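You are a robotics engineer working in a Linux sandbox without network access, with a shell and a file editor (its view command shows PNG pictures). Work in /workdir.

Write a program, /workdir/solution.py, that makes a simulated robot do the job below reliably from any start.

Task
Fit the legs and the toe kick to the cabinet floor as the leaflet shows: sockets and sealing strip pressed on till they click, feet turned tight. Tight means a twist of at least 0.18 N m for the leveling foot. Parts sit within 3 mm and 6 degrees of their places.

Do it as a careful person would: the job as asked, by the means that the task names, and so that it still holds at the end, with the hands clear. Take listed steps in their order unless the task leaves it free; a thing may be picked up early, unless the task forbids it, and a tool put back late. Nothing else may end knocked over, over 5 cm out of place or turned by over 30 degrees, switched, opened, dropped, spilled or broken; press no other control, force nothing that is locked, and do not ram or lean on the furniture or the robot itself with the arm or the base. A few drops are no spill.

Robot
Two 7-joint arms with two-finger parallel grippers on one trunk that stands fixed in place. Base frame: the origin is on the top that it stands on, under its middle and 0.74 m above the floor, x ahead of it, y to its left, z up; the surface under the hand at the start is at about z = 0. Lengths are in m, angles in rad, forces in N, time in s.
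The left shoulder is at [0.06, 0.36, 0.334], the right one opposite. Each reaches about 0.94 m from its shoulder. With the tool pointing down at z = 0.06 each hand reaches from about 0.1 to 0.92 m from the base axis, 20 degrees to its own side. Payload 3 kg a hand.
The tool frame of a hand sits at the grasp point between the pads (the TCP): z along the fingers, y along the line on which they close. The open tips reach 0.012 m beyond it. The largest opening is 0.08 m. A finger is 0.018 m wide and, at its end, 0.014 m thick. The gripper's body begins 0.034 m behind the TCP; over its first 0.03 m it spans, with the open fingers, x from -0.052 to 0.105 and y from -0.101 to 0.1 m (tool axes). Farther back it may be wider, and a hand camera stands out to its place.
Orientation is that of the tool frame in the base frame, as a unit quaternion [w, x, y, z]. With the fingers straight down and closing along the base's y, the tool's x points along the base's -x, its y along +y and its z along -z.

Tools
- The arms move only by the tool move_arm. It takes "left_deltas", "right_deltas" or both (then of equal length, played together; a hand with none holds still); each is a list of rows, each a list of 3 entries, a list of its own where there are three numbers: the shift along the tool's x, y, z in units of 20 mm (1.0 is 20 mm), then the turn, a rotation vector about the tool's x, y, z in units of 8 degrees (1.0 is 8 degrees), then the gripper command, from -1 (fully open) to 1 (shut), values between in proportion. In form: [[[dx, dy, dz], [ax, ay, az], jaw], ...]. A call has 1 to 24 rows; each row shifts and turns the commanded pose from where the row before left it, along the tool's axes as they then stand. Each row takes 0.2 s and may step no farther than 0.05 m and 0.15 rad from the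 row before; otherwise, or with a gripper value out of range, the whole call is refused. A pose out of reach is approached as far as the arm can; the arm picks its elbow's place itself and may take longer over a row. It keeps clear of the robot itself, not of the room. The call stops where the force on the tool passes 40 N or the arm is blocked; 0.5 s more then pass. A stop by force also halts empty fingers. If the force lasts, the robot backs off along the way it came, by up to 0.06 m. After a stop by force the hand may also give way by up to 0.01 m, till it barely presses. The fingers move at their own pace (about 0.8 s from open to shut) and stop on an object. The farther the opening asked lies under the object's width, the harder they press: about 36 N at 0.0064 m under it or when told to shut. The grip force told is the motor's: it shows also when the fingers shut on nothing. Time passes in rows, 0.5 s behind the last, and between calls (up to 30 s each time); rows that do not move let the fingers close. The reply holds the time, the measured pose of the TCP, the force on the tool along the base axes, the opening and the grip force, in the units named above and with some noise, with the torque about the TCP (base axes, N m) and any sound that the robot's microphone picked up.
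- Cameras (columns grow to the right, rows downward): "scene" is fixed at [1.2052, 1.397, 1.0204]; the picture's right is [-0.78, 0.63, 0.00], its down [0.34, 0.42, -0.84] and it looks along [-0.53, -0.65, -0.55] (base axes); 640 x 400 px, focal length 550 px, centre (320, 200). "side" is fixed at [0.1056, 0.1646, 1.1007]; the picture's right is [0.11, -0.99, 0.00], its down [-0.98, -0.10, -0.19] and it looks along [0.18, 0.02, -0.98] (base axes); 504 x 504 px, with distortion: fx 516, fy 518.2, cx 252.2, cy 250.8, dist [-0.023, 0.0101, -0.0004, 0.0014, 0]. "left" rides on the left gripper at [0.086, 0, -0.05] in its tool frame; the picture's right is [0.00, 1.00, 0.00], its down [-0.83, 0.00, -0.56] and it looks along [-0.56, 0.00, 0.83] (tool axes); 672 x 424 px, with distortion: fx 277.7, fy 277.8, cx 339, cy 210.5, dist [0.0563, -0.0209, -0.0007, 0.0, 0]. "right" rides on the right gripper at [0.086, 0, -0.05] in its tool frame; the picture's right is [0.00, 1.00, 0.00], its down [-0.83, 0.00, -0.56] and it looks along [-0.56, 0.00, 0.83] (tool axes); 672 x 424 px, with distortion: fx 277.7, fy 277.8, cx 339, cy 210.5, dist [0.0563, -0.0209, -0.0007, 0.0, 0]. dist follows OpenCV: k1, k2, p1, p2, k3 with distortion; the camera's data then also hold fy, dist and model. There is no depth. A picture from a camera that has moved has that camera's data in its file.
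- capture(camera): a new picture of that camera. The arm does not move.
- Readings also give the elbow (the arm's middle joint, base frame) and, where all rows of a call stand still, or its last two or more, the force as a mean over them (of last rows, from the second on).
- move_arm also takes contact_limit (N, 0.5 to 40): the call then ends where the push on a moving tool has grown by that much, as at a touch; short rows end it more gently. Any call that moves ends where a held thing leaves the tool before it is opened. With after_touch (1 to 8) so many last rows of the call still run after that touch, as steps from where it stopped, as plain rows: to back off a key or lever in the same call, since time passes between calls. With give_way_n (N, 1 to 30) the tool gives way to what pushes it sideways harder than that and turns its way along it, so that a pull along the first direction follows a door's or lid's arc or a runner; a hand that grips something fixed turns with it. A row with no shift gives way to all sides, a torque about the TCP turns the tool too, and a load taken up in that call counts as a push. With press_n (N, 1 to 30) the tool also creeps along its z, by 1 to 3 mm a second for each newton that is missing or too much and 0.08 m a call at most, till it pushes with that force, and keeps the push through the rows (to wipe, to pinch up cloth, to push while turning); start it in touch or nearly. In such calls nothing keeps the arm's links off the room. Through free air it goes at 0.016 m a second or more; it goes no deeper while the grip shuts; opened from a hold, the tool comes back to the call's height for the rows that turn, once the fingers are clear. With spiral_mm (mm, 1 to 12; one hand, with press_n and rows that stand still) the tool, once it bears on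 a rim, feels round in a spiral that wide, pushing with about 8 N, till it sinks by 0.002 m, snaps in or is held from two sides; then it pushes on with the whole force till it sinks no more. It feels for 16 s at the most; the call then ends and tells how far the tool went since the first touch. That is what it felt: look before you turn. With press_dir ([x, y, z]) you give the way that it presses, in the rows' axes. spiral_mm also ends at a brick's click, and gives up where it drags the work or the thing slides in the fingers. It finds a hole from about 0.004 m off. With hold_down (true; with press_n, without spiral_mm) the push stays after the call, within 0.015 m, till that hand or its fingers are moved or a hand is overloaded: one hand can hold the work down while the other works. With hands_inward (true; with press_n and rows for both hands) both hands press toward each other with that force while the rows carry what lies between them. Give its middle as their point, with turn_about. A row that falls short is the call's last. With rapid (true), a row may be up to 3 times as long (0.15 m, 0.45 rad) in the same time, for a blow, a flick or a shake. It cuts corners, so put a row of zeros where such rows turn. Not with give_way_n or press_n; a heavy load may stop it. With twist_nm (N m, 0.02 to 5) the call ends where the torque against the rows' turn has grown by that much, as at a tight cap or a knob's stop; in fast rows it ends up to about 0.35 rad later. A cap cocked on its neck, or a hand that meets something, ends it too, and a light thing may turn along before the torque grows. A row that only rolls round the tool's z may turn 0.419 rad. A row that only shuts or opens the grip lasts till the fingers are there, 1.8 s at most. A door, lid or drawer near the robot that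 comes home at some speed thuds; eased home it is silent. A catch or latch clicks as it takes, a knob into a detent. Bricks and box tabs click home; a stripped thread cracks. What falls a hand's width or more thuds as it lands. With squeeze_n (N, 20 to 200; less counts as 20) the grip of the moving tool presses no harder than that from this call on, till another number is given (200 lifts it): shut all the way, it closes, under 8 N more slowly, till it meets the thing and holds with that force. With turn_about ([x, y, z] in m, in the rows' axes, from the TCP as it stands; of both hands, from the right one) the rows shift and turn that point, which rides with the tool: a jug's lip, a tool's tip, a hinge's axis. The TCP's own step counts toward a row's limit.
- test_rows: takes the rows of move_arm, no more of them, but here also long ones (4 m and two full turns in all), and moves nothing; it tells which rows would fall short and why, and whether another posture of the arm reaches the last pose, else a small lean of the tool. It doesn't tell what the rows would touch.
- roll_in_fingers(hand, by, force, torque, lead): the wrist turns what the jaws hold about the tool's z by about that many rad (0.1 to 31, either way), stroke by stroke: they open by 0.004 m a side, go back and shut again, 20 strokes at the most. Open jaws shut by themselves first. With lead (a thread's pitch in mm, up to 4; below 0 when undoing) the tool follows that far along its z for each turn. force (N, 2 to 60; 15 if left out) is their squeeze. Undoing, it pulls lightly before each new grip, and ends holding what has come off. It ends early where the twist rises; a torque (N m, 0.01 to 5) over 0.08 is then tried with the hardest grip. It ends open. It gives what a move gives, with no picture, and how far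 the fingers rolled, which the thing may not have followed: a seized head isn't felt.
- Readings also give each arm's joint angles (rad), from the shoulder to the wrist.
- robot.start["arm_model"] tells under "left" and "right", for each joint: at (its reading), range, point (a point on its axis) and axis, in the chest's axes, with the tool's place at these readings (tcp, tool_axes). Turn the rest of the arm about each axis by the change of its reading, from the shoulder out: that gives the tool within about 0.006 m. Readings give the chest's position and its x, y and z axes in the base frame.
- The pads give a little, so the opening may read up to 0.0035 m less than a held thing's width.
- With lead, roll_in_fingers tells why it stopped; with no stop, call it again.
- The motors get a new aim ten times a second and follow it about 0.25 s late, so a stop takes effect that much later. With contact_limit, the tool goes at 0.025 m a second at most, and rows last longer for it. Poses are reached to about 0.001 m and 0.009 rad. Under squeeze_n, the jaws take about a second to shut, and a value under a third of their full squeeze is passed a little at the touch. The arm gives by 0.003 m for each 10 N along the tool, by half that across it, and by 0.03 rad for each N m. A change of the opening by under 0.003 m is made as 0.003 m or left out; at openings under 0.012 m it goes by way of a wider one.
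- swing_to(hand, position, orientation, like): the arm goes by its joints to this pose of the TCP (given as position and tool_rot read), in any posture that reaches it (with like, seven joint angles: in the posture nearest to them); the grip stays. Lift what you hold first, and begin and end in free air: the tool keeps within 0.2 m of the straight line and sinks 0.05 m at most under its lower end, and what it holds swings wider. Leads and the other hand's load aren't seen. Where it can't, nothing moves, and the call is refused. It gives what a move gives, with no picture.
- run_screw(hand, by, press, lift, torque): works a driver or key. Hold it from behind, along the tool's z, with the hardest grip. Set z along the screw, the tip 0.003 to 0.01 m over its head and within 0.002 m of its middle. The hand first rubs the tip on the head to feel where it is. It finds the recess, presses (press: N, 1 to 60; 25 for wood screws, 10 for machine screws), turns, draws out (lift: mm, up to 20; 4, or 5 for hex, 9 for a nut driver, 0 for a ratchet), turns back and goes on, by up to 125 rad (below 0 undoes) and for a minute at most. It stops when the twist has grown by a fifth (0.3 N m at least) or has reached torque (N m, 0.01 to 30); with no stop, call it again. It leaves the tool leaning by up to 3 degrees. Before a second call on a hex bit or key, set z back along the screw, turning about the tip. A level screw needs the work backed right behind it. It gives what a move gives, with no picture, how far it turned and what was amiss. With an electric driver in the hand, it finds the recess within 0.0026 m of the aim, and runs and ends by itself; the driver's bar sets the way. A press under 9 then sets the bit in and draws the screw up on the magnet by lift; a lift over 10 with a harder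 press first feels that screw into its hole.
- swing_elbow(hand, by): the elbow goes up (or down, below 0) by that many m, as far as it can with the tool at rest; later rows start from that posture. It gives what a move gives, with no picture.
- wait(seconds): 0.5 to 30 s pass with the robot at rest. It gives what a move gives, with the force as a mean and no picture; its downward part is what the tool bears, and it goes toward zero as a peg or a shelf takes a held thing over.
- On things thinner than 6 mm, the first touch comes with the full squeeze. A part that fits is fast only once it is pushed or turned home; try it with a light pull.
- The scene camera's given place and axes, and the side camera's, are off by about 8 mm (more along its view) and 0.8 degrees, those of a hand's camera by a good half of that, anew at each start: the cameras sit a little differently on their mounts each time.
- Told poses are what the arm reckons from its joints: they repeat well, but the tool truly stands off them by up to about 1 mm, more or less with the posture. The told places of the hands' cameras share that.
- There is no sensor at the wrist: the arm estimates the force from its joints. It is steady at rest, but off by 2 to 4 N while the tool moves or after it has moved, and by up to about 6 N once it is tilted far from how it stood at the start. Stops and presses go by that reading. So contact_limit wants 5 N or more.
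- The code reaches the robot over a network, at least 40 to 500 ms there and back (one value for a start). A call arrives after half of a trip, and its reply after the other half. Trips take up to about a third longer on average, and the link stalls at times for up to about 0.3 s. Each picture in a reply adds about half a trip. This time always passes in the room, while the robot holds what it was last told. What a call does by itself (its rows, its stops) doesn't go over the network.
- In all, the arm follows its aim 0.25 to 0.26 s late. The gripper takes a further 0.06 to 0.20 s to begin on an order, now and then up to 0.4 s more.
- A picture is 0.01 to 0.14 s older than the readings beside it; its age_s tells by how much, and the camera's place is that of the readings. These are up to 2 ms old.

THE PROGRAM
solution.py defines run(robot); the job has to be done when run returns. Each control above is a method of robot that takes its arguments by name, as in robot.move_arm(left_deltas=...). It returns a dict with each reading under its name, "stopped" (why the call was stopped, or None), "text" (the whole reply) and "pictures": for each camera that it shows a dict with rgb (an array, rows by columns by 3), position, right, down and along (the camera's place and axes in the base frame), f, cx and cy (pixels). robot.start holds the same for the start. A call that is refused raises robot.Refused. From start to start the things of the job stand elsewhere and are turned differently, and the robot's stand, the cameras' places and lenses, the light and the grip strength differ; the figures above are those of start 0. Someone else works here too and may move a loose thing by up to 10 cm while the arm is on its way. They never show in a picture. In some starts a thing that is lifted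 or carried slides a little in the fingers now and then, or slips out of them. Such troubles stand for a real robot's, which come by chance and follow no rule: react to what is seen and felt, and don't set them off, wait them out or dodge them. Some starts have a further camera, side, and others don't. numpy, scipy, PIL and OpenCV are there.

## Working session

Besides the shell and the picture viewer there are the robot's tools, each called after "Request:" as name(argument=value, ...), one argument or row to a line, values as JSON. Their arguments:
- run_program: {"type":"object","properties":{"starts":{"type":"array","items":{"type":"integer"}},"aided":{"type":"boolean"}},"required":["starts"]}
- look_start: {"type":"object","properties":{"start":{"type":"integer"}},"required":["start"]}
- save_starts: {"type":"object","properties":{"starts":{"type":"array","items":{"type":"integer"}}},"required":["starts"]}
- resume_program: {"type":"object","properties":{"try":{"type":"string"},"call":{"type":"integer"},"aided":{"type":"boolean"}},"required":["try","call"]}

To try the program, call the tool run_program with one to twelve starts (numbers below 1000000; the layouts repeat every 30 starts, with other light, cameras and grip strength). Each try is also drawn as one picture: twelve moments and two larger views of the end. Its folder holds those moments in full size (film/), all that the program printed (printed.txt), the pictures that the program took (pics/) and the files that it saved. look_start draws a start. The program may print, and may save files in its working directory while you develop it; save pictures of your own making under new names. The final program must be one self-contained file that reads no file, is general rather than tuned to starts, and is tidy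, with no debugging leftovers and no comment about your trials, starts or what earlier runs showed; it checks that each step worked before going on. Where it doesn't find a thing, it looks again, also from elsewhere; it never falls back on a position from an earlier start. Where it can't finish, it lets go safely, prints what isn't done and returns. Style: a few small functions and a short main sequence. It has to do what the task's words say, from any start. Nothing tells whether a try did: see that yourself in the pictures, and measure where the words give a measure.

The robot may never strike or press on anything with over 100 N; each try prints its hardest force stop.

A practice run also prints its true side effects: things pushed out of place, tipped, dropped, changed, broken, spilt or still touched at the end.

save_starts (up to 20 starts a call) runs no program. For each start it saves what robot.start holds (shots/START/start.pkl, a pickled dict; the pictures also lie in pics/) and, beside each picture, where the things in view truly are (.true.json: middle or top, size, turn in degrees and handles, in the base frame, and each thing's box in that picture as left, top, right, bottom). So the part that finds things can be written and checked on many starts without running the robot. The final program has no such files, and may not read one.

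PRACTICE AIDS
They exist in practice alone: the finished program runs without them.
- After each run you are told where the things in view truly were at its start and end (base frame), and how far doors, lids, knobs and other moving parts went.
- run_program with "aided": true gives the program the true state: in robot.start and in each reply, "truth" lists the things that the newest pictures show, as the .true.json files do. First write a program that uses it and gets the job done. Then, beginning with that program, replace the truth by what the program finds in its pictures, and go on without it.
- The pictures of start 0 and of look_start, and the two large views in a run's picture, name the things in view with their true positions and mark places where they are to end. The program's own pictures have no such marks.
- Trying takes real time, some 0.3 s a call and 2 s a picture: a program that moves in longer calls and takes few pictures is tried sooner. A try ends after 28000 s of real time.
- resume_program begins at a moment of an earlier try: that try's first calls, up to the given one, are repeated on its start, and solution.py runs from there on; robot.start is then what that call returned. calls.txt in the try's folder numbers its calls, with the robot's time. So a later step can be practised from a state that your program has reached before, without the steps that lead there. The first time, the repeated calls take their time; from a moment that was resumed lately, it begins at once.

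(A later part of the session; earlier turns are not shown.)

Request:
run_program(
  starts=[1,2,5,6,7,8,9,10,11,12,13,14],
  aided=true,
)

```text
start 1: the program ran to its end; ended at 1284 s after 776 calls; force stops 0; side effects: none; picture: runs/063_start1/film.png
truly, at the start (base frame, m): leg tube middle [0.26, 0.54, 0.038], turned 0.0 degrees; leg tube middle [0.325, 0.54, 0.038], turned 0.0 degrees; leg tube middle [0.39, 0.54, 0.038], turned 0.0 degrees; leg tube middle [0.455, 0.54, 0.038], turned 0.0 degrees; toe kick clip middle [0.269, 0.615, 0.012], turned -70.0 degrees; toe kick clip middle [0.42, 0.607, 0.012], turned -112.0 degrees; toe kick middle [0.38, -0.146, 0.046], turned -180.0 degrees; vent grille middle [0.568, 0.604, 0.025], turned 26.0 degrees; leg socket middle [0.26, 0.46, 0.023], turned 0.0 degrees; leveling foot middle [0.255, -0.06, 0.022], turned 0.0 degrees; leg socket middle [0.325, 0.46, 0.023], turned 0.0 degrees; leveling foot middle [0.332, -0.06, 0.022], turned 0.0 degrees; leg socket middle [0.39, 0.46, 0.023], turned 0.0 degrees; leveling foot middle [0.409, -0.06, 0.022], turned 0.0 degrees; leg socket middle [0.455, 0.46, 0.023], turned 0.0 degrees; leveling foot middle [0.486, -0.06, 0.022], turned 0.0 degrees
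truly, at the end (base frame, m): leg tube middle [0.263, 0.295, 0.061], turned 54.0 degrees; leg tube middle [0.423, 0.295, 0.061], turned 51.0 degrees; leg tube middle [0.263, 0.095, 0.061], turned 142.0 degrees; leg tube middle [0.423, 0.095, 0.061], turned 48.0 degrees; toe kick clip middle [0.432, 0.295, 0.057], turned -90.0 degrees; toe kick clip middle [0.432, 0.095, 0.057], turned -90.0 degrees; toe kick middle [0.462, 0.195, 0.064], turned -90.0 degrees; vent grille middle [0.466, 0.194, 0.084], turned -90.0 degrees; leg socket middle [0.263, 0.295, 0.026], turned -69.0 degrees; leveling foot middle [0.263, 0.295, 0.1], turned 54.0 degrees; leg socket middle [0.423, 0.295, 0.026], turned 43.0 degrees; leveling foot middle [0.423, 0.295, 0.1], turned -173.0 degrees; leg socket middle [0.263, 0.095, 0.026], turned -39.0 degrees; leveling foot middle [0.263, 0.095, 0.1], turned 104.0 degrees; leg socket middle [0.423, 0.095, 0.026], turned 81.0 degrees; leveling foot middle [0.423, 0.095, 0.1], turned 78.0 degrees
DONE real 2176

start 2: the program ran to its end; ended at 1404 s after 745 calls; force stops 0; side effects: none; picture: runs/063_start2/film.png
truly, at the start (base frame, m): leg tube middle [0.26, 0.54, 0.038], turned 0.0 degrees; leg tube middle [0.325, 0.54, 0.038], turned 0.0 degrees; leg tube middle [0.39, 0.54, 0.038], turned 0.0 degrees; leg tube middle [0.455, 0.54, 0.038], turned 0.0 degrees; toe kick clip middle [0.281, 0.62, 0.012], turned -92.0 degrees; toe kick clip middle [0.442, 0.626, 0.012], turned -86.0 degrees; toe kick middle [0.38, -0.146, 0.046], turned -180.0 degrees; vent grille middle [0.55, 0.583, 0.025], turned -36.0 degrees; leg socket middle [0.26, 0.46, 0.023], turned 0.0 degrees; leveling foot middle [0.255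, -0.06, 0.022], turned 0.0 degrees; leg socket middle [0.325, 0.46, 0.023], turned 0.0 degrees; leveling foot middle [0.332, -0.06, 0.022], turned 0.0 degrees; leg socket middle [0.39, 0.46, 0.023], turned 0.0 degrees; leveling foot middle [0.409, -0.06, 0.022], turned 0.0 degrees; leg socket middle [0.455, 0.46, 0.023], turned 0.0 degrees; leveling foot middle [0.486, -0.06, 0.022], turned 0.0 degrees
truly, at the end (base frame, m): leg tube middle [0.263, 0.295, 0.061], turned 44.0 degrees; leg tube middle [0.423, 0.295, 0.061], turned 57.0 degrees; leg tube middle [0.263, 0.095, 0.061], turned -8.0 degrees; leg tube middle [0.423, 0.095, 0.061], turned 77.0 degrees; toe kick clip middle [0.432, 0.295, 0.057], turned -92.0 degrees; toe kick clip middle [0.432, 0.095, 0.057], turned -91.0 degrees; toe kick middle [0.381, -0.254, 0.024], turned 176.0 degrees; vent grille middle [0.55, 0.583, 0.025], turned -36.0 degrees; leg socket middle [0.263, 0.295, 0.026], turned -65.0 degrees; leveling foot middle [0.263, 0.295, 0.1], turned 15.0 degrees; leg socket middle [0.423, 0.295, 0.026], turned 43.0 degrees; leveling foot middle [0.423, 0.295, 0.1], turned -158.0 degrees; leg socket middle [0.263, 0.095, 0.026], turned -31.0 degrees; leveling foot middle [0.263, 0.095, 0.1], turned 112.0 degrees; leg socket middle [0.423, 0.095, 0.026], turned -106.0 degrees; leveling foot middle [0.423, 0.095, 0.1], turned 55.0 degrees
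fit_kick: the right arm stopped: stopped in row 6 (right hand): the held thing left the tool; the commanded pose is now the measur
fit_kick: no toe kick lies where it can be taken
fit_kick: no toe kick lies where it can be taken
fit_kick: no toe kick lies where it can be taken
fit_kick: no toe kick lies where it can be taken
FAILED 26 fit_kick

start 5: the program ran to its end; ended at 1325 s after 813 calls; force stops 0; side effects: none; picture: runs/063_start5/film.png
truly, at the start (base frame, m): leg tube middle [0.26, 0.54, 0.038], turned 0.0 degrees; leg tube middle [0.325, 0.54, 0.038], turned 0.0 degrees; leg tube middle [0.39, 0.54, 0.038], turned 0.0 degrees; leg tube middle [0.455, 0.54, 0.038], turned 0.0 degrees; toe kick clip middle [0.213, 0.595, 0.012], turned -84.0 degrees; toe kick clip middle [0.373, 0.612, 0.012], turned -122.0 degrees; toe kick middle [0.38, -0.146, 0.046], turned -180.0 degrees; vent grille middle [0.534, 0.635, 0.025], turned -3.0 degrees; leg socket middle [0.26, 0.46, 0.023], turned 0.0 degrees; leveling foot middle [0.255, -0.06, 0.022], turned 0.0 degrees; leg socket middle [0.325, 0.46, 0.023], turned 0.0 degrees; leveling foot middle [0.332, -0.06, 0.022], turned 0.0 degrees; leg socket middle [0.39, 0.46, 0.023], turned 0.0 degrees; leveling foot middle [0.409, -0.06, 0.022], turned 0.0 degrees; leg socket middle [0.455, 0.46, 0.023], turned 0.0 degrees; leveling foot middle [0.486, -0.06, 0.022], turned 0.0 degrees
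truly, at the end (base frame, m): leg tube middle [0.263, 0.295, 0.061], turned 52.0 degrees; leg tube middle [0.423, 0.295, 0.061], turned 30.0 degrees; leg tube middle [0.263, 0.095, 0.061], turned -37.0 degrees; leg tube middle [0.423, 0.095, 0.061], turned 31.0 degrees; toe kick clip middle [0.432, 0.296, 0.057], turned -89.0 degrees; toe kick clip middle [0.432, 0.096, 0.057], turned -88.0 degrees; toe kick middle [0.462, 0.196, 0.064], turned -90.0 degrees; vent grille middle [0.466, 0.195, 0.084], turned -90.0 degrees; leg socket middle [0.263, 0.295, 0.026], turned -69.0 degrees; leveling foot middle [0.263, 0.295, 0.1], turned 22.0 degrees; leg socket middle [0.423, 0.295, 0.026], turned 43.0 degrees; leveling foot middle [0.423, 0.295, 0.1], turned 165.0 degrees; leg socket middle [0.263, 0.095, 0.026], turned -39.0 degrees; leveling foot middle [0.263, 0.095, 0.1], turned 82.0 degrees; leg socket middle [0.423, 0.095, 0.026], turned -136.0 degrees; leveling foot middle [0.423, 0.095, 0.1], turned 32.0 degrees
fit_tube: the tube did not go down
fit_tube: the tube did not go down
DONE real 2277

start 6: the program ran to its end; ended at 1268 s after 777 calls; force stops 0; side effects: none; picture: runs/063_start6/film.png
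truly, at the start (base frame, m): leg tube middle [0.26, 0.54, 0.038], turned 0.0 degrees; leg tube middle [0.325, 0.54, 0.038], turned 0.0 degrees; leg tube middle [0.39, 0.54, 0.038], turned 0.0 degrees; leg tube middle [0.455, 0.54, 0.038], turned 0.0 degrees; toe kick clip middle [0.312, 0.606, 0.012], turned -75.0 degrees; toe kick clip middle [0.435, 0.607, 0.012], turned -101.0 degrees; toe kick middle [0.38, -0.146, 0.046], turned -180.0 degrees; vent grille middle [0.624, 0.579, 0.025], turned -29.0 degrees; leg socket middle [0.26, 0.46, 0.023], turned 0.0 degrees; leveling foot middle [0.255, -0.06, 0.022], turned 0.0 degrees; leg socket middle [0.325, 0.46, 0.023], turned 0.0 degrees; leveling foot middle [0.332, -0.06, 0.022], turned 0.0 degrees; leg socket middle [0.39, 0.46, 0.023], turned 0.0 degrees; leveling foot middle [0.409, -0.06, 0.022], turned 0.0 degrees; leg socket middle [0.455, 0.46, 0.023], turned 0.0 degrees; leveling foot middle [0.486, -0.06, 0.022], turned 0.0 degrees
truly, at the end (base frame, m): leg tube middle [0.263, 0.295, 0.061], turned 47.0 degrees; leg tube middle [0.423, 0.295, 0.061], turned 65.0 degrees; leg tube middle [0.263, 0.095, 0.061], turned -156.0 degrees; leg tube middle [0.423, 0.095, 0.061], turned 39.0 degrees; toe kick clip middle [0.432, 0.295, 0.057], turned -89.0 degrees; toe kick clip middle [0.432, 0.095, 0.057], turned -89.0 degrees; toe kick middle [0.462, 0.195, 0.064], turned -90.0 degrees; vent grille middle [0.466, 0.195, 0.084], turned -90.0 degrees; leg socket middle [0.263, 0.295, 0.026], turned -68.0 degrees; leveling foot middle [0.263, 0.295, 0.1], turned 47.0 degrees; leg socket middle [0.423, 0.295, 0.026], turned 44.0 degrees; leveling foot middle [0.423, 0.295, 0.1], turned -160.0 degrees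; leg socket middle [0.263, 0.095, 0.026], turned -38.0 degrees; leveling foot middle [0.263, 0.095, 0.1], turned 113.0 degrees; leg socket middle [0.423, 0.095, 0.026], turned 172.0 degrees; leveling foot middle [0.422, 0.095, 0.1], turned 53.0 degrees
DONE real 2148

start 7: the program ran to its end; ended at 1336 s after 805 calls; force stops 0; side effects: none; picture: runs/063_start7/film.png
truly, at the start (base frame, m): leg tube middle [0.26, 0.54, 0.038], turned 0.0 degrees; leg tube middle [0.325, 0.54, 0.038], turned 0.0 degrees; leg tube middle [0.39, 0.54, 0.038], turned 0.0 degrees; leg tube middle [0.455, 0.54, 0.038], turned 0.0 degrees; toe kick clip middle [0.261, 0.595, 0.012], turned -93.0 degrees; toe kick clip middle [0.448, 0.616, 0.012], turned -109.0 degrees; toe kick middle [0.38, -0.146, 0.046], turned -180.0 degrees; vent grille middle [0.619, 0.537, 0.025], turned 13.0 degrees; leg socket middle [0.26, 0.46, 0.023], turned 0.0 degrees; leveling foot middle [0.255, -0.06, 0.022], turned 0.0 degrees; leg socket middle [0.325, 0.46, 0.023], turned 0.0 degrees; leveling foot middle [0.332, -0.06, 0.022], turned 0.0 degrees; leg socket middle [0.39, 0.46, 0.023], turned 0.0 degrees; leveling foot middle [0.409, -0.06, 0.022], turned 0.0 degrees; leg socket middle [0.455, 0.46, 0.023], turned 0.0 degrees; leveling foot middle [0.486, -0.06, 0.022], turned 0.0 degrees
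truly, at the end (base frame, m): leg tube middle [0.263, 0.295, 0.061], turned 51.0 degrees; leg tube middle [0.423, 0.295, 0.061], turned 36.0 degrees; leg tube middle [0.263, 0.095, 0.061], turned 70.0 degrees; leg tube middle [0.423, 0.095, 0.061], turned 73.0 degrees; toe kick clip middle [0.432, 0.295, 0.057], turned -90.0 degrees; toe kick clip middle [0.432, 0.095, 0.057], turned -89.0 degrees; toe kick middle [0.462, 0.195, 0.064], turned -90.0 degrees; vent grille middle [0.466, 0.195, 0.084], turned -90.0 degrees; leg socket middle [0.263, 0.295, 0.026], turned -68.0 degrees; leveling foot middle [0.263, 0.295, 0.1], turned 22.0 degrees; leg socket middle [0.423, 0.295, 0.026], turned 43.0 degrees; leveling foot middle [0.423, 0.295, 0.1], turned 171.0 degrees; leg socket middle [0.263, 0.095, 0.026], turned -40.0 degrees; leveling foot middle [0.263, 0.095, 0.1], turned 77.0 degrees; leg socket middle [0.423, 0.095, 0.026], turned 51.0 degrees; leveling foot middle [0.422, 0.095, 0.1], turned 65.0 degrees
set_foot: the tube is not to be seen
set_foot: the foot is no longer where it was
DONE real 2245

start 8: the program ran to its end; ended at 1468 s after 816 calls; force stops 0; side effects: none; picture: runs/063_start8/film.png
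truly, at the start (base frame, m): leg tube middle [0.26, 0.54, 0.038], turned 0.0 degrees; leg tube middle [0.325, 0.54, 0.038], turned 0.0 degrees; leg tube middle [0.39, 0.54, 0.038], turned 0.0 degrees; leg tube middle [0.455, 0.54, 0.038], turned 0.0 degrees; toe kick clip middle [0.295, 0.6, 0.012], turned -106.0 degrees; toe kick clip middle [0.413, 0.606, 0.012], turned -77.0 degrees; toe kick middle [0.38, -0.146, 0.046], turned -180.0 degrees; vent grille middle [0.537, 0.608, 0.025], turned -11.0 degrees; leg socket middle [0.26, 0.46, 0.023], turned 0.0 degrees; leveling foot middle [0.255, -0.06, 0.022], turned 0.0 degrees; leg socket middle [0.325, 0.46, 0.023], turned 0.0 degrees; leveling foot middle [0.332, -0.06, 0.022], turned 0.0 degrees; leg socket middle [0.39, 0.46, 0.023], turned 0.0 degrees; leveling foot middle [0.409, -0.06, 0.022], turned 0.0 degrees; leg socket middle [0.455, 0.46, 0.023], turned 0.0 degrees; leveling foot middle [0.486, -0.06, 0.022], turned 0.0 degrees
truly, at the end (base frame, m): leg tube middle [0.263, 0.295, 0.061], turned 57.0 degrees; leg tube middle [0.423, 0.295, 0.061], turned 88.0 degrees; leg tube middle [0.263, 0.095, 0.061], turned -13.0 degrees; leg tube middle [0.422, 0.095, 0.061], turned -71.0 degrees; toe kick clip middle [0.432, 0.295, 0.057], turned -90.0 degrees; toe kick clip middle [0.431, 0.095, 0.057], turned -89.0 degrees; toe kick middle [0.462, 0.195, 0.064], turned -90.0 degrees; vent grille middle [0.466, 0.194, 0.084], turned -90.0 degrees; leg socket middle [0.263, 0.295, 0.026], turned -68.0 degrees; leveling foot middle [0.263, 0.295, 0.1], turned 27.0 degrees; leg socket middle [0.423, 0.295, 0.026], turned 42.0 degrees; leveling foot middle [0.423, 0.295, 0.1], turned -137.0 degrees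; leg socket middle [0.263, 0.095, 0.026], turned -38.0 degrees; leveling foot middle [0.263, 0.095, 0.1], turned 106.0 degrees; leg socket middle [0.423, 0.095, 0.026], turned -106.0 degrees; leveling foot middle [0.422, 0.095, 0.1], turned 40.0 degrees
fit_kick: the right arm stopped: stopped in row 4 (right hand): the held thing left the tool; the commanded pose is now the measur
DONE real 2338

start 9: the program ran to its end; ended at 1331 s after 790 calls; force stops 0; side effects: none; picture: runs/063_start9/film.png
truly, at the start (base frame, m): leg tube middle [0.26, 0.54, 0.038], turned 0.0 degrees; leg tube middle [0.325, 0.54, 0.038], turned 0.0 degrees; leg tube middle [0.39, 0.54, 0.038], turned 0.0 degrees; leg tube middle [0.455, 0.54, 0.038], turned 0.0 degrees; toe kick clip middle [0.259, 0.616, 0.012], turned -72.0 degrees; toe kick clip middle [0.34, 0.624, 0.012], turned -91.0 degrees; toe kick middle [0.38, -0.146, 0.046], turned -180.0 degrees; vent grille middle [0.604, 0.516, 0.025], turned -17.0 degrees; leg socket middle [0.26, 0.46, 0.023], turned 0.0 degrees; leveling foot middle [0.255, -0.06, 0.022], turned 0.0 degrees; leg socket middle [0.325, 0.46, 0.023], turned 0.0 degrees; leveling foot middle [0.332, -0.06, 0.022], turned 0.0 degrees; leg socket middle [0.39, 0.46, 0.023], turned 0.0 degrees; leveling foot middle [0.409, -0.06, 0.022], turned 0.0 degrees; leg socket middle [0.455, 0.46, 0.023], turned 0.0 degrees; leveling foot middle [0.486, -0.06, 0.022], turned 0.0 degrees
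truly, at the end (base frame, m): leg tube middle [0.263, 0.295, 0.061], turned 59.0 degrees; leg tube middle [0.423, 0.295, 0.061], turned 53.0 degrees; leg tube middle [0.263, 0.095, 0.061], turned 98.0 degrees; leg tube middle [0.423, 0.095, 0.061], turned 37.0 degrees; toe kick clip middle [0.432, 0.296, 0.057], turned -89.0 degrees; toe kick clip middle [0.432, 0.096, 0.057], turned -89.0 degrees; toe kick middle [0.462, 0.195, 0.064], turned -90.0 degrees; vent grille middle [0.466, 0.194, 0.084], turned -90.0 degrees; leg socket middle [0.263, 0.295, 0.026], turned -68.0 degrees; leveling foot middle [0.263, 0.295, 0.1], turned 60.0 degrees; leg socket middle [0.423, 0.295, 0.026], turned 44.0 degrees; leveling foot middle [0.423, 0.295, 0.1], turned -172.0 degrees; leg socket middle [0.263, 0.095, 0.026], turned -38.0 degrees; leveling foot middle [0.263, 0.095, 0.1], turned 105.0 degrees; leg socket middle [0.423, 0.095, 0.026], turned 52.0 degrees; leveling foot middle [0.423, 0.095, 0.1], turned 37.0 degrees
DONE real 2332

start 10: the program ran to its end; ended at 1398 s after 776 calls; force stops 0; side effects: none; picture: runs/063_start10/film.png
truly, at the start (base frame, m): leg tube middle [0.26, 0.54, 0.038], turned 0.0 degrees; leg tube middle [0.325, 0.54, 0.038], turned 0.0 degrees; leg tube middle [0.39, 0.54, 0.038], turned 0.0 degrees; leg tube middle [0.455, 0.54, 0.038], turned 0.0 degrees; toe kick clip middle [0.208, 0.632, 0.012], turned -89.0 degrees; toe kick clip middle [0.394, 0.596, 0.012], turned -92.0 degrees; toe kick middle [0.38, -0.146, 0.046], turned -180.0 degrees; vent grille middle [0.502, 0.611, 0.025], turned -14.0 degrees; leg socket middle [0.26, 0.46, 0.023], turned 0.0 degrees; leveling foot middle [0.255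, -0.06, 0.022], turned 0.0 degrees; leg socket middle [0.325, 0.46, 0.023], turned 0.0 degrees; leveling foot middle [0.332, -0.06, 0.022], turned 0.0 degrees; leg socket middle [0.39, 0.46, 0.023], turned 0.0 degrees; leveling foot middle [0.409, -0.06, 0.022], turned 0.0 degrees; leg socket middle [0.455, 0.46, 0.023], turned 0.0 degrees; leveling foot middle [0.486, -0.06, 0.022], turned 0.0 degrees
truly, at the end (base frame, m): leg tube middle [0.263, 0.295, 0.061], turned 37.0 degrees; leg tube middle [0.423, 0.295, 0.061], turned 73.0 degrees; leg tube middle [0.263, 0.095, 0.061], turned -88.0 degrees; leg tube middle [0.423, 0.095, 0.061], turned 61.0 degrees; toe kick clip middle [0.432, 0.295, 0.057], turned -90.0 degrees; toe kick clip middle [0.432, 0.095, 0.057], turned -90.0 degrees; toe kick middle [0.462, 0.195, 0.064], turned -90.0 degrees; vent grille middle [0.466, 0.195, 0.084], turned -90.0 degrees; leg socket middle [0.263, 0.295, 0.026], turned -68.0 degrees; leveling foot middle [0.263, 0.295, 0.1], turned 40.0 degrees; leg socket middle [0.423, 0.295, 0.026], turned 43.0 degrees; leveling foot middle [0.423, 0.295, 0.1], turned -151.0 degrees; leg socket middle [0.263, 0.095, 0.026], turned -31.0 degrees; leveling foot middle [0.263, 0.095, 0.1], turned 115.0 degrees; leg socket middle [0.423, 0.095, 0.026], turned -145.0 degrees; leveling foot middle [0.423, 0.095, 0.1], turned 76.0 degrees
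DONE real 2385

start 11: the program ran to its end; ended at 1343 s after 815 calls; force stops 0; side effects: none; picture: runs/063_start11/film.png
truly, at the start (base frame, m): leg tube middle [0.26, 0.54, 0.038], turned 0.0 degrees; leg tube middle [0.325, 0.54, 0.038], turned 0.0 degrees; leg tube middle [0.39, 0.54, 0.038], turned 0.0 degrees; leg tube middle [0.455, 0.54, 0.038], turned 0.0 degrees; toe kick clip middle [0.307, 0.627, 0.012], turned -102.0 degrees; toe kick clip middle [0.5, 0.6, 0.012], turned -62.0 degrees; toe kick middle [0.38, -0.146, 0.046], turned -180.0 degrees; vent grille middle [0.617, 0.571, 0.025], turned -27.0 degrees; leg socket middle [0.26, 0.46, 0.023], turned 0.0 degrees; leveling foot middle [0.255, -0.06, 0.022], turned 0.0 degrees; leg socket middle [0.325, 0.46, 0.023], turned 0.0 degrees; leveling foot middle [0.332, -0.06, 0.022], turned 0.0 degrees; leg socket middle [0.39, 0.46, 0.023], turned 0.0 degrees; leveling foot middle [0.409, -0.06, 0.022], turned 0.0 degrees; leg socket middle [0.455, 0.46, 0.023], turned 0.0 degrees; leveling foot middle [0.486, -0.06, 0.022], turned 0.0 degrees
truly, at the end (base frame, m): leg tube middle [0.263, 0.295, 0.061], turned 25.0 degrees; leg tube middle [0.423, 0.295, 0.061], turned 52.0 degrees; leg tube middle [0.263, 0.095, 0.061], turned 16.0 degrees; leg tube middle [0.423, 0.095, 0.061], turned 38.0 degrees; toe kick clip middle [0.432, 0.296, 0.057], turned -88.0 degrees; toe kick clip middle [0.432, 0.096, 0.057], turned -88.0 degrees; toe kick middle [0.462, 0.195, 0.064], turned -90.0 degrees; vent grille middle [0.466, 0.195, 0.084], turned -90.0 degrees; leg socket middle [0.263, 0.295, 0.026], turned -68.0 degrees; leveling foot middle [0.263, 0.295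, 0.1], turned 26.0 degrees; leg socket middle [0.423, 0.295, 0.026], turned 44.0 degrees; leveling foot middle [0.423, 0.295, 0.1], turned -174.0 degrees; leg socket middle [0.263, 0.095, 0.026], turned -38.0 degrees; leveling foot middle [0.263, 0.095, 0.1], turned 92.0 degrees; leg socket middle [0.423, 0.095, 0.026], turned 0.0 degrees; leveling foot middle [0.423, 0.095, 0.1], turned -36.0 degrees
fit_clip: the clip did not go down
fit_clip: the clip did not go down
fit_kick: the right arm stopped: stopped in row 4 (right hand): the held thing left the tool; the commanded pose is now the measur
DONE real 2250

start 12: the program ran to its end; ended at 1429 s after 788 calls; force stops 0; side effects: none; picture: runs/063_start12/film.png
truly, at the start (base frame, m): leg tube middle [0.26, 0.54, 0.038], turned 0.0 degrees; leg tube middle [0.325, 0.54, 0.038], turned 0.0 degrees; leg tube middle [0.39, 0.54, 0.038], turned 0.0 degrees; leg tube middle [0.455, 0.54, 0.038], turned 0.0 degrees; toe kick clip middle [0.253, 0.617, 0.012], turned -74.0 degrees; toe kick clip middle [0.4, 0.619, 0.012], turned -102.0 degrees; toe kick middle [0.38, -0.146, 0.046], turned -180.0 degrees; vent grille middle [0.545, 0.616, 0.025], turned -11.0 degrees; leg socket middle [0.26, 0.46, 0.023], turned 0.0 degrees; leveling foot middle [0.255, -0.06, 0.022], turned 0.0 degrees; leg socket middle [0.325, 0.46, 0.023], turned 0.0 degrees; leveling foot middle [0.332, -0.06, 0.022], turned 0.0 degrees; leg socket middle [0.39, 0.46, 0.023], turned 0.0 degrees; leveling foot middle [0.409, -0.06, 0.022], turned 0.0 degrees; leg socket middle [0.455, 0.46, 0.023], turned 0.0 degrees; leveling foot middle [0.486, -0.06, 0.022], turned 0.0 degrees
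truly, at the end (base frame, m): leg tube middle [0.263, 0.295, 0.061], turned 27.0 degrees; leg tube middle [0.423, 0.295, 0.06], turned 63.0 degrees; leg tube middle [0.263, 0.095, 0.061], turned 110.0 degrees; leg tube middle [0.423, 0.095, 0.061], turned 11.0 degrees; toe kick clip middle [0.432, 0.295, 0.057], turned -88.0 degrees; toe kick clip middle [0.432, 0.096, 0.057], turned -88.0 degrees; toe kick middle [0.462, 0.197, 0.064], turned -90.0 degrees; vent grille middle [0.466, 0.196, 0.084], turned -90.0 degrees; leg socket middle [0.263, 0.295, 0.026], turned -68.0 degrees; leveling foot middle [0.263, 0.295, 0.1], turned 28.0 degrees; leg socket middle [0.423, 0.295, 0.026], turned 43.0 degrees; leveling foot middle [0.423, 0.295, 0.1], turned -162.0 degrees; leg socket middle [0.263, 0.095, 0.026], turned -31.0 degrees; leveling foot middle [0.263, 0.095, 0.1], turned 95.0 degrees; leg socket middle [0.423, 0.095, 0.026], turned 78.0 degrees; leveling foot middle [0.422, 0.095, 0.1], turned 63.0 degrees
fit_strip: the sealing strip is not in the fingers as it should be
fit_strip: the sealing strip is not in the fingers as it should be
fit_strip: the sealing strip is not in the fingers as it should be
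fit_strip: the sealing strip is not in the fingers as it should be
fit_strip: the sealing strip is not in the fingers as it should be
FAILED 30 fit_strip

start 13: the program ran to its end; ended at 1544 s after 761 calls; force stops 0; side effects: none; picture: runs/063_start13/film.png
truly, at the start (base frame, m): leg tube middle [0.26, 0.54, 0.038], turned 0.0 degrees; leg tube middle [0.325, 0.54, 0.038], turned 0.0 degrees; leg tube middle [0.39, 0.54, 0.038], turned 0.0 degrees; leg tube middle [0.455, 0.54, 0.038], turned 0.0 degrees; toe kick clip middle [0.216, 0.631, 0.012], turned -98.0 degrees; toe kick clip middle [0.427, 0.603, 0.012], turned -116.0 degrees; toe kick middle [0.38, -0.146, 0.046], turned -180.0 degrees; vent grille middle [0.58, 0.571, 0.025], turned 26.0 degrees; leg socket middle [0.26, 0.46, 0.023], turned 0.0 degrees; leveling foot middle [0.255, -0.06, 0.022], turned 0.0 degrees; leg socket middle [0.325, 0.46, 0.023], turned 0.0 degrees; leveling foot middle [0.332, -0.06, 0.022], turned 0.0 degrees; leg socket middle [0.39, 0.46, 0.023], turned 0.0 degrees; leveling foot middle [0.409, -0.06, 0.022], turned 0.0 degrees; leg socket middle [0.455, 0.46, 0.023], turned 0.0 degrees; leveling foot middle [0.486, -0.06, 0.022], turned 0.0 degrees
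truly, at the end (base frame, m): leg tube middle [0.263, 0.295, 0.061], turned 39.0 degrees; leg tube middle [0.423, 0.295, 0.06], turned 62.0 degrees; leg tube middle [0.263, 0.096, 0.061], turned 112.0 degrees; leg tube middle [0.423, 0.095, 0.061], turned 65.0 degrees; toe kick clip middle [0.432, 0.295, 0.057], turned -89.0 degrees; toe kick clip middle [0.432, 0.095, 0.057], turned -89.0 degrees; toe kick middle [0.462, 0.195, 0.064], turned -90.0 degrees; vent grille middle [0.466, 0.195, 0.084], turned -90.0 degrees; leg socket middle [0.263, 0.295, 0.026], turned -69.0 degrees; leveling foot middle [0.263, 0.295, 0.1], turned 10.0 degrees; leg socket middle [0.423, 0.295, 0.026], turned 44.0 degrees; leveling foot middle [0.423, 0.295, 0.1], turned -162.0 degrees; leg socket middle [0.263, 0.095, 0.026], turned -39.0 degrees; leveling foot middle [0.263, 0.096, 0.1], turned 102.0 degrees; leg socket middle [0.423, 0.095, 0.026], turned 59.0 degrees; leveling foot middle [0.423, 0.095, 0.1], turned 50.0 degrees
DONE real 2371

start 14: the program ran to its end; ended at 628 s after 327 calls; force stops 0; side effects: none; picture: runs/063_start14/film.png
truly, at the start (base frame, m): leg tube middle [0.26, 0.54, 0.038], turned 0.0 degrees; leg tube middle [0.325, 0.54, 0.038], turned 0.0 degrees; leg tube middle [0.39, 0.54, 0.038], turned 0.0 degrees; leg tube middle [0.455, 0.54, 0.038], turned 0.0 degrees; toe kick clip middle [0.265, 0.615, 0.012], turned -84.0 degrees; toe kick clip middle [0.341, 0.626, 0.012], turned -79.0 degrees; toe kick middle [0.38, -0.146, 0.046], turned -180.0 degrees; vent grille middle [0.591, 0.566, 0.025], turned 22.0 degrees; leg socket middle [0.26, 0.46, 0.023], turned 0.0 degrees; leveling foot middle [0.255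, -0.06, 0.022], turned 0.0 degrees; leg socket middle [0.325, 0.46, 0.023], turned 0.0 degrees; leveling foot middle [0.332, -0.06, 0.022], turned 0.0 degrees; leg socket middle [0.39, 0.46, 0.023], turned 0.0 degrees; leveling foot middle [0.409, -0.06, 0.022], turned 0.0 degrees; leg socket middle [0.455, 0.46, 0.023], turned 0.0 degrees; leveling foot middle [0.486, -0.06, 0.022], turned 0.0 degrees
truly, at the end (base frame, m): leg tube middle [0.263, 0.295, 0.061], turned -60.0 degrees; leg tube middle [0.423, 0.295, 0.061], turned -45.0 degrees; leg tube middle [0.263, 0.095, 0.061], turned -60.0 degrees; leg tube middle [0.423, 0.095, 0.061], turned -61.0 degrees; toe kick clip middle [0.265, 0.615, 0.012], turned -84.0 degrees; toe kick clip middle [0.344, 0.625, 0.012], turned -88.0 degrees; toe kick middle [0.38, -0.146, 0.046], turned -180.0 degrees; vent grille middle [0.591, 0.566, 0.025], turned 22.0 degrees; leg socket middle [0.263, 0.295, 0.026], turned -67.0 degrees; leveling foot middle [0.255, -0.06, 0.022], turned 0.0 degrees; leg socket middle [0.423, 0.295, 0.026], turned 45.0 degrees; leveling foot middle [0.332, -0.06, 0.022], turned 0.0 degrees; leg socket middle [0.263, 0.095, 0.026], turned -38.0 degrees; leveling foot middle [0.409, -0.06, 0.022], turned 0.0 degrees; leg socket middle [0.423, 0.095, 0.026], turned 1.0 degrees; leveling foot middle [0.486, -0.06, 0.022], turned 0.0 degrees
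fit_clip: the clip did not go down
fit_clip: the clip did not go down
fit_clip: the clip did not go down
fit_clip: the clip did not go down
fit_clip: the clip did not go down
FAILED 10 fit_clip
```

```bash
cd /workdir/runs; for s in 2 8 11; do echo "== $s"; sed -n '/^STEP 26/,/^STEP 27/p' 063_start$s/log.txt | head -18 | cut -c1-210; done; echo == 12;  sed -n '/^STEP 30/,$p' 063_start12/log.txt | head -9 | cut -c1-210; echo == 14; sed -n '/^STEP 10/,$p' 063_start14/log.txt | head -24| cut -c1-210; echo == 11;  sed -n '/^STEP 10/,/^STEP 12/p' 063_start11/log.txt | cut -c1-210
```

```text
== 2
STEP 26 fit_kick call 653 real 2053 cpu 189
   pick [ 307.1 -149.8   88. ] 0.2 t0.0 w 0.012 ease 0.84 to 90 ease -0.00
   p50 pick_up toe kick 0.96 d [-0.5  0.2  0. ] [ 0.   0.  -0.1] -> [ 379.6 -149.4    0. ] 0.1 t0.0 TRUE [0.38, -0.146, 0.046] y-180.0 t0 z[0.0, 0.092]
    grip 11.9 43.1
    #665 move_arm ['heard: thud', 'stopped in row 6 (right hand): the held thing left the tool; the commanded pose is now the measured one']
fit_kick: the right arm stopped: stopped in row 6 (right hand): the held thing left the tool; the commanded pose is now the measured one
    sealing strip [ 379.8 -201.3   12. ] -6.2 t0.0 
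    {'foot': 0, 'toe kick': 0, 'sealing strip': 1}
fit_kick: no toe kick lies where it can be taken
    sealing strip [ 379.  -201.3   12. ] -6.2 t0.0 
    {'foot': 0, 'toe kick': 0, 'sealing strip': 1}
fit_kick: no toe kick lies where it can be taken
    sealing strip [ 379.  -201.3   12. ] -6.1 t0.0 
    {'foot': 0, 'toe kick': 0, 'sealing strip': 1}
fit_kick: no toe kick lies where it can be taken
    sealing strip [ 379.4 -201.1   12. ] -6.3 t0.0 
    {'foot': 0, 'toe kick': 0, 'sealing strip': 1}
fit_kick: no toe kick lies where it can be taken
== 8
STEP 26 fit_kick call 676 real 2130 cpu 244
   pick [ 306.8 -150.    88. ] -0.2 t0.0 w 0.012 ease 0.83 to 90 ease -0.00
   p58 pick_up toe kick 0.98 d [ 0.  -0.4  0. ] [ 0.  0. -0.] -> [ 379.8 -150.7    0. ] -0.2 t0.0 TRUE [0.38, -0.146, 0.046] y-180.0 t0 z[0.0, 0.092]
    grip 11.8 31.8
    #687 move_arm ['stopped in row 4 (right hand): the held thing left the tool; the commanded pose is now the measured one']
fit_kick: the right arm stopped: stopped in row 4 (right hand): the held thing left the tool; the commanded pose is now the measured one
    toe kick [ 379.  -149.4    0. ] -0.0 t0.0 TRUE [0.379, -0.145, 0.046] y-180.0 t0 z[0.0, 0.092]
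    sealing strip [ 379.9 -215.4   12. ] -0.0 t0.0 
    {'foot': 0, 'toe kick': 1, 'sealing strip': 1}
   pick [ 306.  -149.4   88. ] -0.0 t0.0 w 0.012 ease 0.82 to 90 ease -0.00
   p62 pick_up toe kick 0.98 d [-0.4 -0.5  0. ] [ 0.   0.  -0.1] -> [ 378.7 -149.9    0. ] -0.1 t0.0 TRUE [0.379, -0.145, 0.046] y-180.0 t0 z[0.0, 0.092]
    grip 11.8 32.4
   p63 <genexpr> toe kick 0.87 d [ 0.4  0.6 -1.8] [ 0.   0.  -0.1] -> [466.4 194.2 145.8] 89.4 t0.5 TRUE [0.46, 0.195, 0.193] y-90.0 t0 z[0.146, 0.24]
   p63 <genexpr> toe kick 0.88 d [ 0.4  0.3 -2.1] [ 0.   0.3 -0.1] -> [466.4 193.9 145.5] 89.4 t0.7 TRUE [0.46, 0.195, 0.193] y-90.0 t0 z[0.146, 0.24]
    sink -1.8 off [ 1.1  0.5 -1.8] f [ 1.2 -0.9  9.7]
STEP 27 check_kick call 722 real 2225 cpu 259
== 11
STEP 26 fit_kick call 674 real 2048 cpu 194
   pick [ 306.7 -149.8   88. ] -0.0 t0.0 w 0.012 ease 0.83 to 90 ease -0.00
   p52 pick_up toe kick 0.83 d [-0.6 -0.3  0. ] [0. 0. 0.] -> [ 379.1 -150.1    0. ] 0.0 t0.0 TRUE [0.38, -0.146, 0.046] y-180.0 t0 z[0.0, 0.092]
    grip 11.7 29.2
    #685 move_arm ['stopped in row 4 (right hand): the held thing left the tool; the commanded pose is now the measured one']
fit_kick: the right arm stopped: stopped in row 4 (right hand): the held thing left the tool; the commanded pose is now the measured one
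    toe kick [ 378.4 -150.1    0. ] -0.1 t0.0 TRUE [0.379, -0.146, 0.046] y180.0 t0 z[0.0, 0.092]
    sealing strip [ 380. -215.   12.] 0.1 t0.0 
    {'foot': 0, 'toe kick': 1, 'sealing strip': 1}
   pick [ 305.4 -150.    88. ] -0.1 t0.0 w 0.012 ease 0.80 to 90 ease -0.00
   p56 pick_up toe kick 0.83 d [-0.2 -0.3  0. ] [ 0.   0.  -0.1] -> [ 378.2 -150.5    0. ] -0.2 t0.0 TRUE [0.379, -0.146, 0.046] y180.0 t0 z[0.0, 0.092]
    grip 11.7 29.3
   p57 <genexpr> toe kick 0.83 d [ 0.1  0.3 -0.6] [ 0.   0.  -0.1] -> [465.2 194.8 146.7] 89.8 t0.6 TRUE [0.461, 0.195, 0.193] y-90.0 t1 z[0.145, 0.241]
   p57 <genexpr> toe kick 0.83 d [ 0.1  0.2 -0.7] [ 0.   0.1 -0.1] -> [465.2 194.7 146.6] 89.8 t0.7 TRUE [0.461, 0.195, 0.193] y-90.0 t1 z[0.145, 0.241]
    sink 0.1 off [0.9 1.  0.1] f [3.3 0.  2.5]
STEP 27 check_kick call 719 real 2145 cpu 209
== 12
STEP 30 fit_strip call 738 real 2358 cpu 201
   pick [ 380.  -215.1   25. ] -0.1 t0.0 w 0.017 ease 1.02 to 90 ease 1.02
   p58 pick_up sealing strip 1.00 d [-0.6 -0.3  0. ] [0. 0. 0.] -> [ 379.4 -215.4   12. ] -0.1 t0.0 
    grip 16.5 31.6
   p59 <genexpr> sealing strip 0.00 d [-0. -0.  0.] [-0.  0. -0.] -> [466.6 197.1 146.7] 89.8 t0.1 
   p59 <genexpr> sealing strip 0.00 d [-0. -0.  0.] [-0.  0. -0.] -> [466.6 197.1 146.7] 89.8 t0.1 
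fit_strip: the sealing strip is not in the fingers as it should be
   p60 <genexpr> sealing strip 0.00 d [ 0. -0.  0.] [-0.  0. -0.] -> [465.8 197.5 147.5] 89.8 t0.1 
   p60 <genexpr> sealing strip 0.00 d [ 0. -0.  0.] [-0.  0. -0.] -> [465.8 197.5 147.5] 89.8 t0.1 
== 14
STEP 10 fit_clip call 256 real 1284 cpu 158
   pick [330.9 623.   19. ] 11.3 t0.0 w 0.037 ease 1.01 to -0 ease 1.02
   p38 pick_up clip 0.88 d [-0.6  0.9  0. ] [0.  0.  0.1] -> [330.3 623.9   0. ] 11.4 t0.0 TRUE [0.341, 0.626, 0.012] y-79.0 t0 z[0.0, 0.023]
    grip 35.9 44.6
   p39 <genexpr> clip 0.35 d [-3.9  0.7  2.9] [-0.   0.  -0.3] -> [454.5  94.9 136.6] -0.0 t0.2 TRUE [0.469, 0.094, 0.145] y-90.0 t0 z[0.133, 0.157]
   p39 <genexpr> clip 0.38 d [-7.   1.3  4.6] [-0.   3.2 -1.3] -> [451.4  95.5 138.3] -1.1 t3.0 TRUE [0.469, 0.094, 0.145] y-90.0 t0 z[0.133, 0.157]
   p39 offer tube 0.74 d [-0.6  0.1  0. ] [ 0.  0. -0.] -> [422.3  94.4  23. ] 142.4 t0.0 TRUE [0.424, 0.094, 0.061] y-60.0 t1 z[0.023, 0.098]
    sink 50.3 off [ 1.  -0.2 50.3] f [-1.9  0.7  7.2]
fit_clip: the clip did not go down
   p40 <genexpr> clip 0.36 d [-1.4 -0.1  1.8] [ 0.  -0.   0.8] -> [456.8  94.1 135.5] 0.8 t0.1 TRUE [0.472, 0.094, 0.141] y-90.0 t4 z[0.128, 0.155]
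   p40 <genexpr> clip 0.41 d [ 0.5 -0.6  1.1] [ 0.  -3.1  1.5] -> [458.8  93.6 134.7] 1.5 t3.2 TRUE [0.472, 0.094, 0.141] y-90.0 t4 z[0.128, 0.155]
   p40 offer tube 0.74 d [-0.6  0.1  0. ] [ 0.  0. -0.] -> [422.3  94.4  23. ] 142.4 t0.0 TRUE [0.423, 0.094, 0.061] y-60.0 t0 z[0.023, 0.098]
    sink 51.2 off [ 0.5 -0.1 51.2] f [-0.8  0.6  8.9]
fit_clip: the clip did not go down
   p41 <genexpr> clip 0.37 d [-0.9 -0.   0.9] [0. 0. 2.] -> [457.5  93.6 133.4] 2.0 t0.2 TRUE [0.474, 0.093, 0.139] y-91.0 t7 z[0.124, 0.153]
   p41 <genexpr> clip 0.41 d [ 0.3 -0.4  1. ] [-0.  -2.5  2.5] -> [458.7  93.2 133.5] 2.5 t2.6 TRUE [0.474, 0.093, 0.139] y-91.0 t7 z[0.124, 0.153]
   p41 offer tube 0.74 d [-1.5  0.2  0. ] [ 0.  0. -0.] -> [421.4  94.5  23. ] 142.4 t0.0 TRUE [0.423, 0.094, 0.061] y-60.0 t0 z[0.023, 0.098]
    sink 51.6 off [ 1.4 -0.4 51.6] f [-1.5  2.3 10.9]
fit_clip: the clip did not go down
   p42 <genexpr> clip 0.40 d [ 2.1 -1.2 -0.6] [-0.   0.   7.2] -> [459.9  91.4 132.6] 7.4 t0.0 TRUE [0.474, 0.091, 0.138] y-93.0 t10 z[0.121, 0.154]
   p42 <genexpr> clip 0.42 d [ 2.3 -1.1 -0.7] [-0.  -0.3  7.1] -> [460.1  91.5 132.6] 7.3 t0.3 TRUE [0.474, 0.091, 0.138] y-93.0 t10 z[0.121, 0.154]
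   p42 offer tube 0.70 d [-1.5  0.6  0. ] [ 0.  0. -0.] -> [421.4  94.9  23. ] 142.4 t0.0 TRUE [0.423, 0.095, 0.061] y-59.0 t0 z[0.023, 0.098]
    sink 50.4 off [ 0.9 -0.3 50.4] f [-2.2 -0.5  8. ]
fit_clip: the clip did not go down
== 11
STEP 10 fit_clip call 255 real 1226 cpu 161
   pick [492.  594.8  19. ] 28.3 t0.0 w 0.037 ease 1.02 to -0 ease 1.02
   p38 pick_up clip 0.83 d [-0.7  0.4  0. ] [0.  0.  0.4] -> [491.3 595.2   0. ] 28.7 t0.0 TRUE [0.5, 0.6, 0.012] y-62.0 t0 z[0.0, 0.023]
    grip 36.3 29.0
   p39 <genexpr> clip 0.31 d [-3.5  0.4  4.4] [-0.  -0.   1.7] -> [454.4  95.6 137.6] 1.4 t0.2 TRUE [0.469, 0.095, 0.145] y-90.0 t0 z[0.133, 0.156]
   p39 <genexpr> clip 0.24 d [-7.7  0.   6.8] [-0.   1.3  1.6] -> [450.2  95.2 140. ] 1.3 t1.5 TRUE [0.469, 0.095, 0.145] y-90.0 t0 z[0.133, 0.156]
   p39 offer tube 0.74 d [-0.2 -0.   0. ] [ 0.  0. -0.] -> [422.7  95.   23. ] 142.4 t0.0 TRUE [0.423, 0.095, 0.061] y-60.0 t0 z[0.023, 0.098]
    sink 50.5 off [ 1.4  0.  50.5] f [ 0.7 -0.4  7.3]
fit_clip: the clip did not go down
   p40 <genexpr> clip 0.30 d [ 4.8 -0.9 -4.1] [ 0.   0.  -2.8] -> [462.8  93.7 128.7] -2.8 t0.2 TRUE [0.472, 0.094, 0.138] y-92.0 t9 z[0.123, 0.154]
   p40 <genexpr> clip 0.32 d [-1.3 -0.9 -0.6] [ 0.1  1.9 -2.6] -> [456.7  93.7 132.2] -2.6 t2.1 TRUE [0.472, 0.094, 0.138] y-92.0 t9 z[0.123, 0.154]
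   p40 offer tube 0.76 d [-0.3 -0.   0. ] [ 0.  0. -0.] -> [422.6  94.9  23. ] 142.4 t0.0 TRUE [0.423, 0.094, 0.061] y-60.0 t0 z[0.023, 0.098]
    sink 49.4 off [ 1.3 -0.  49.4] f [ 0.7 -0.2  6. ]
fit_clip: the clip did not go down
   p41 <genexpr> clip 0.39 d [-2.   0.6  2.2] [-0.   0.   1.4] -> [456.2  96.6 134.6] 1.6 t0.2 TRUE [0.468, 0.096, 0.143] y-89.0 t6 z[0.128, 0.157]
   p41 <genexpr> clip 0.35 d [ 1.4  0.3 -0. ] [ 0.1 -4.8  1.7] -> [459.7  96.2 132.4] 1.9 t4.6 TRUE [0.468, 0.096, 0.143] y-89.0 t6 z[0.128, 0.157]
   p41 offer tube 0.77 d [-0.8  0.   0. ] [ 0.  0. -0.] -> [422.1  95.   23. ] 142.4 t0.0 TRUE [0.423, 0.095, 0.061] y-60.0 t0 z[0.023, 0.098]
    sink -2.7 off [ 0.7  0.1 -2.7] f [-1.5 -0.2  6.4]
STEP 11 fit_clip call 300 real 1314 cpu 162
   pick [307.1 627.5  19. ] -100.7 t0.0 w 0.056 ease 1.02 to -90 ease 1.01
   p42 pick_up clip 0.85 d [0.8 0.1 0. ] [ 0.   0.  -0.3] -> [298.2 629.4   0. ] -11.1 t0.0 TRUE [0.307, 0.627, 0.012] y-102.0 t0 z[0.0, 0.023]
    grip 55.0 29.2
   p43 <genexpr> clip 0.61 d [0.6 0.5 0.1] [ 0.   0.  -1.5] -> [423.9 260.4 133. ] -1.7 t0.2 TRUE [0.433, 0.26, 0.144] y-91.0 t0 z[0.133, 0.156]
   p43 <genexpr> clip 0.61 d [0.6 0.5 0.1] [ 0.   0.  -1.5] -> [423.9 260.4 133. ] -1.7 t0.2 TRUE [0.433, 0.26, 0.144] y-91.0 t0 z[0.133, 0.156]
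   p43 offer tube 0.87 d [0.8 0.5 0. ] [0. 0. 0.] -> [423.7 296.   23. ] -7.6 t0.0 TRUE [0.423, 0.295, 0.061] y-45.0 t0 z[0.023, 0.098]
    sink -4.6 off [ 0.3 -0.2 -4.6] f [0.8 0.3 0.5]
STEP 12 set_foot call 331 real 1375 cpu 163
```

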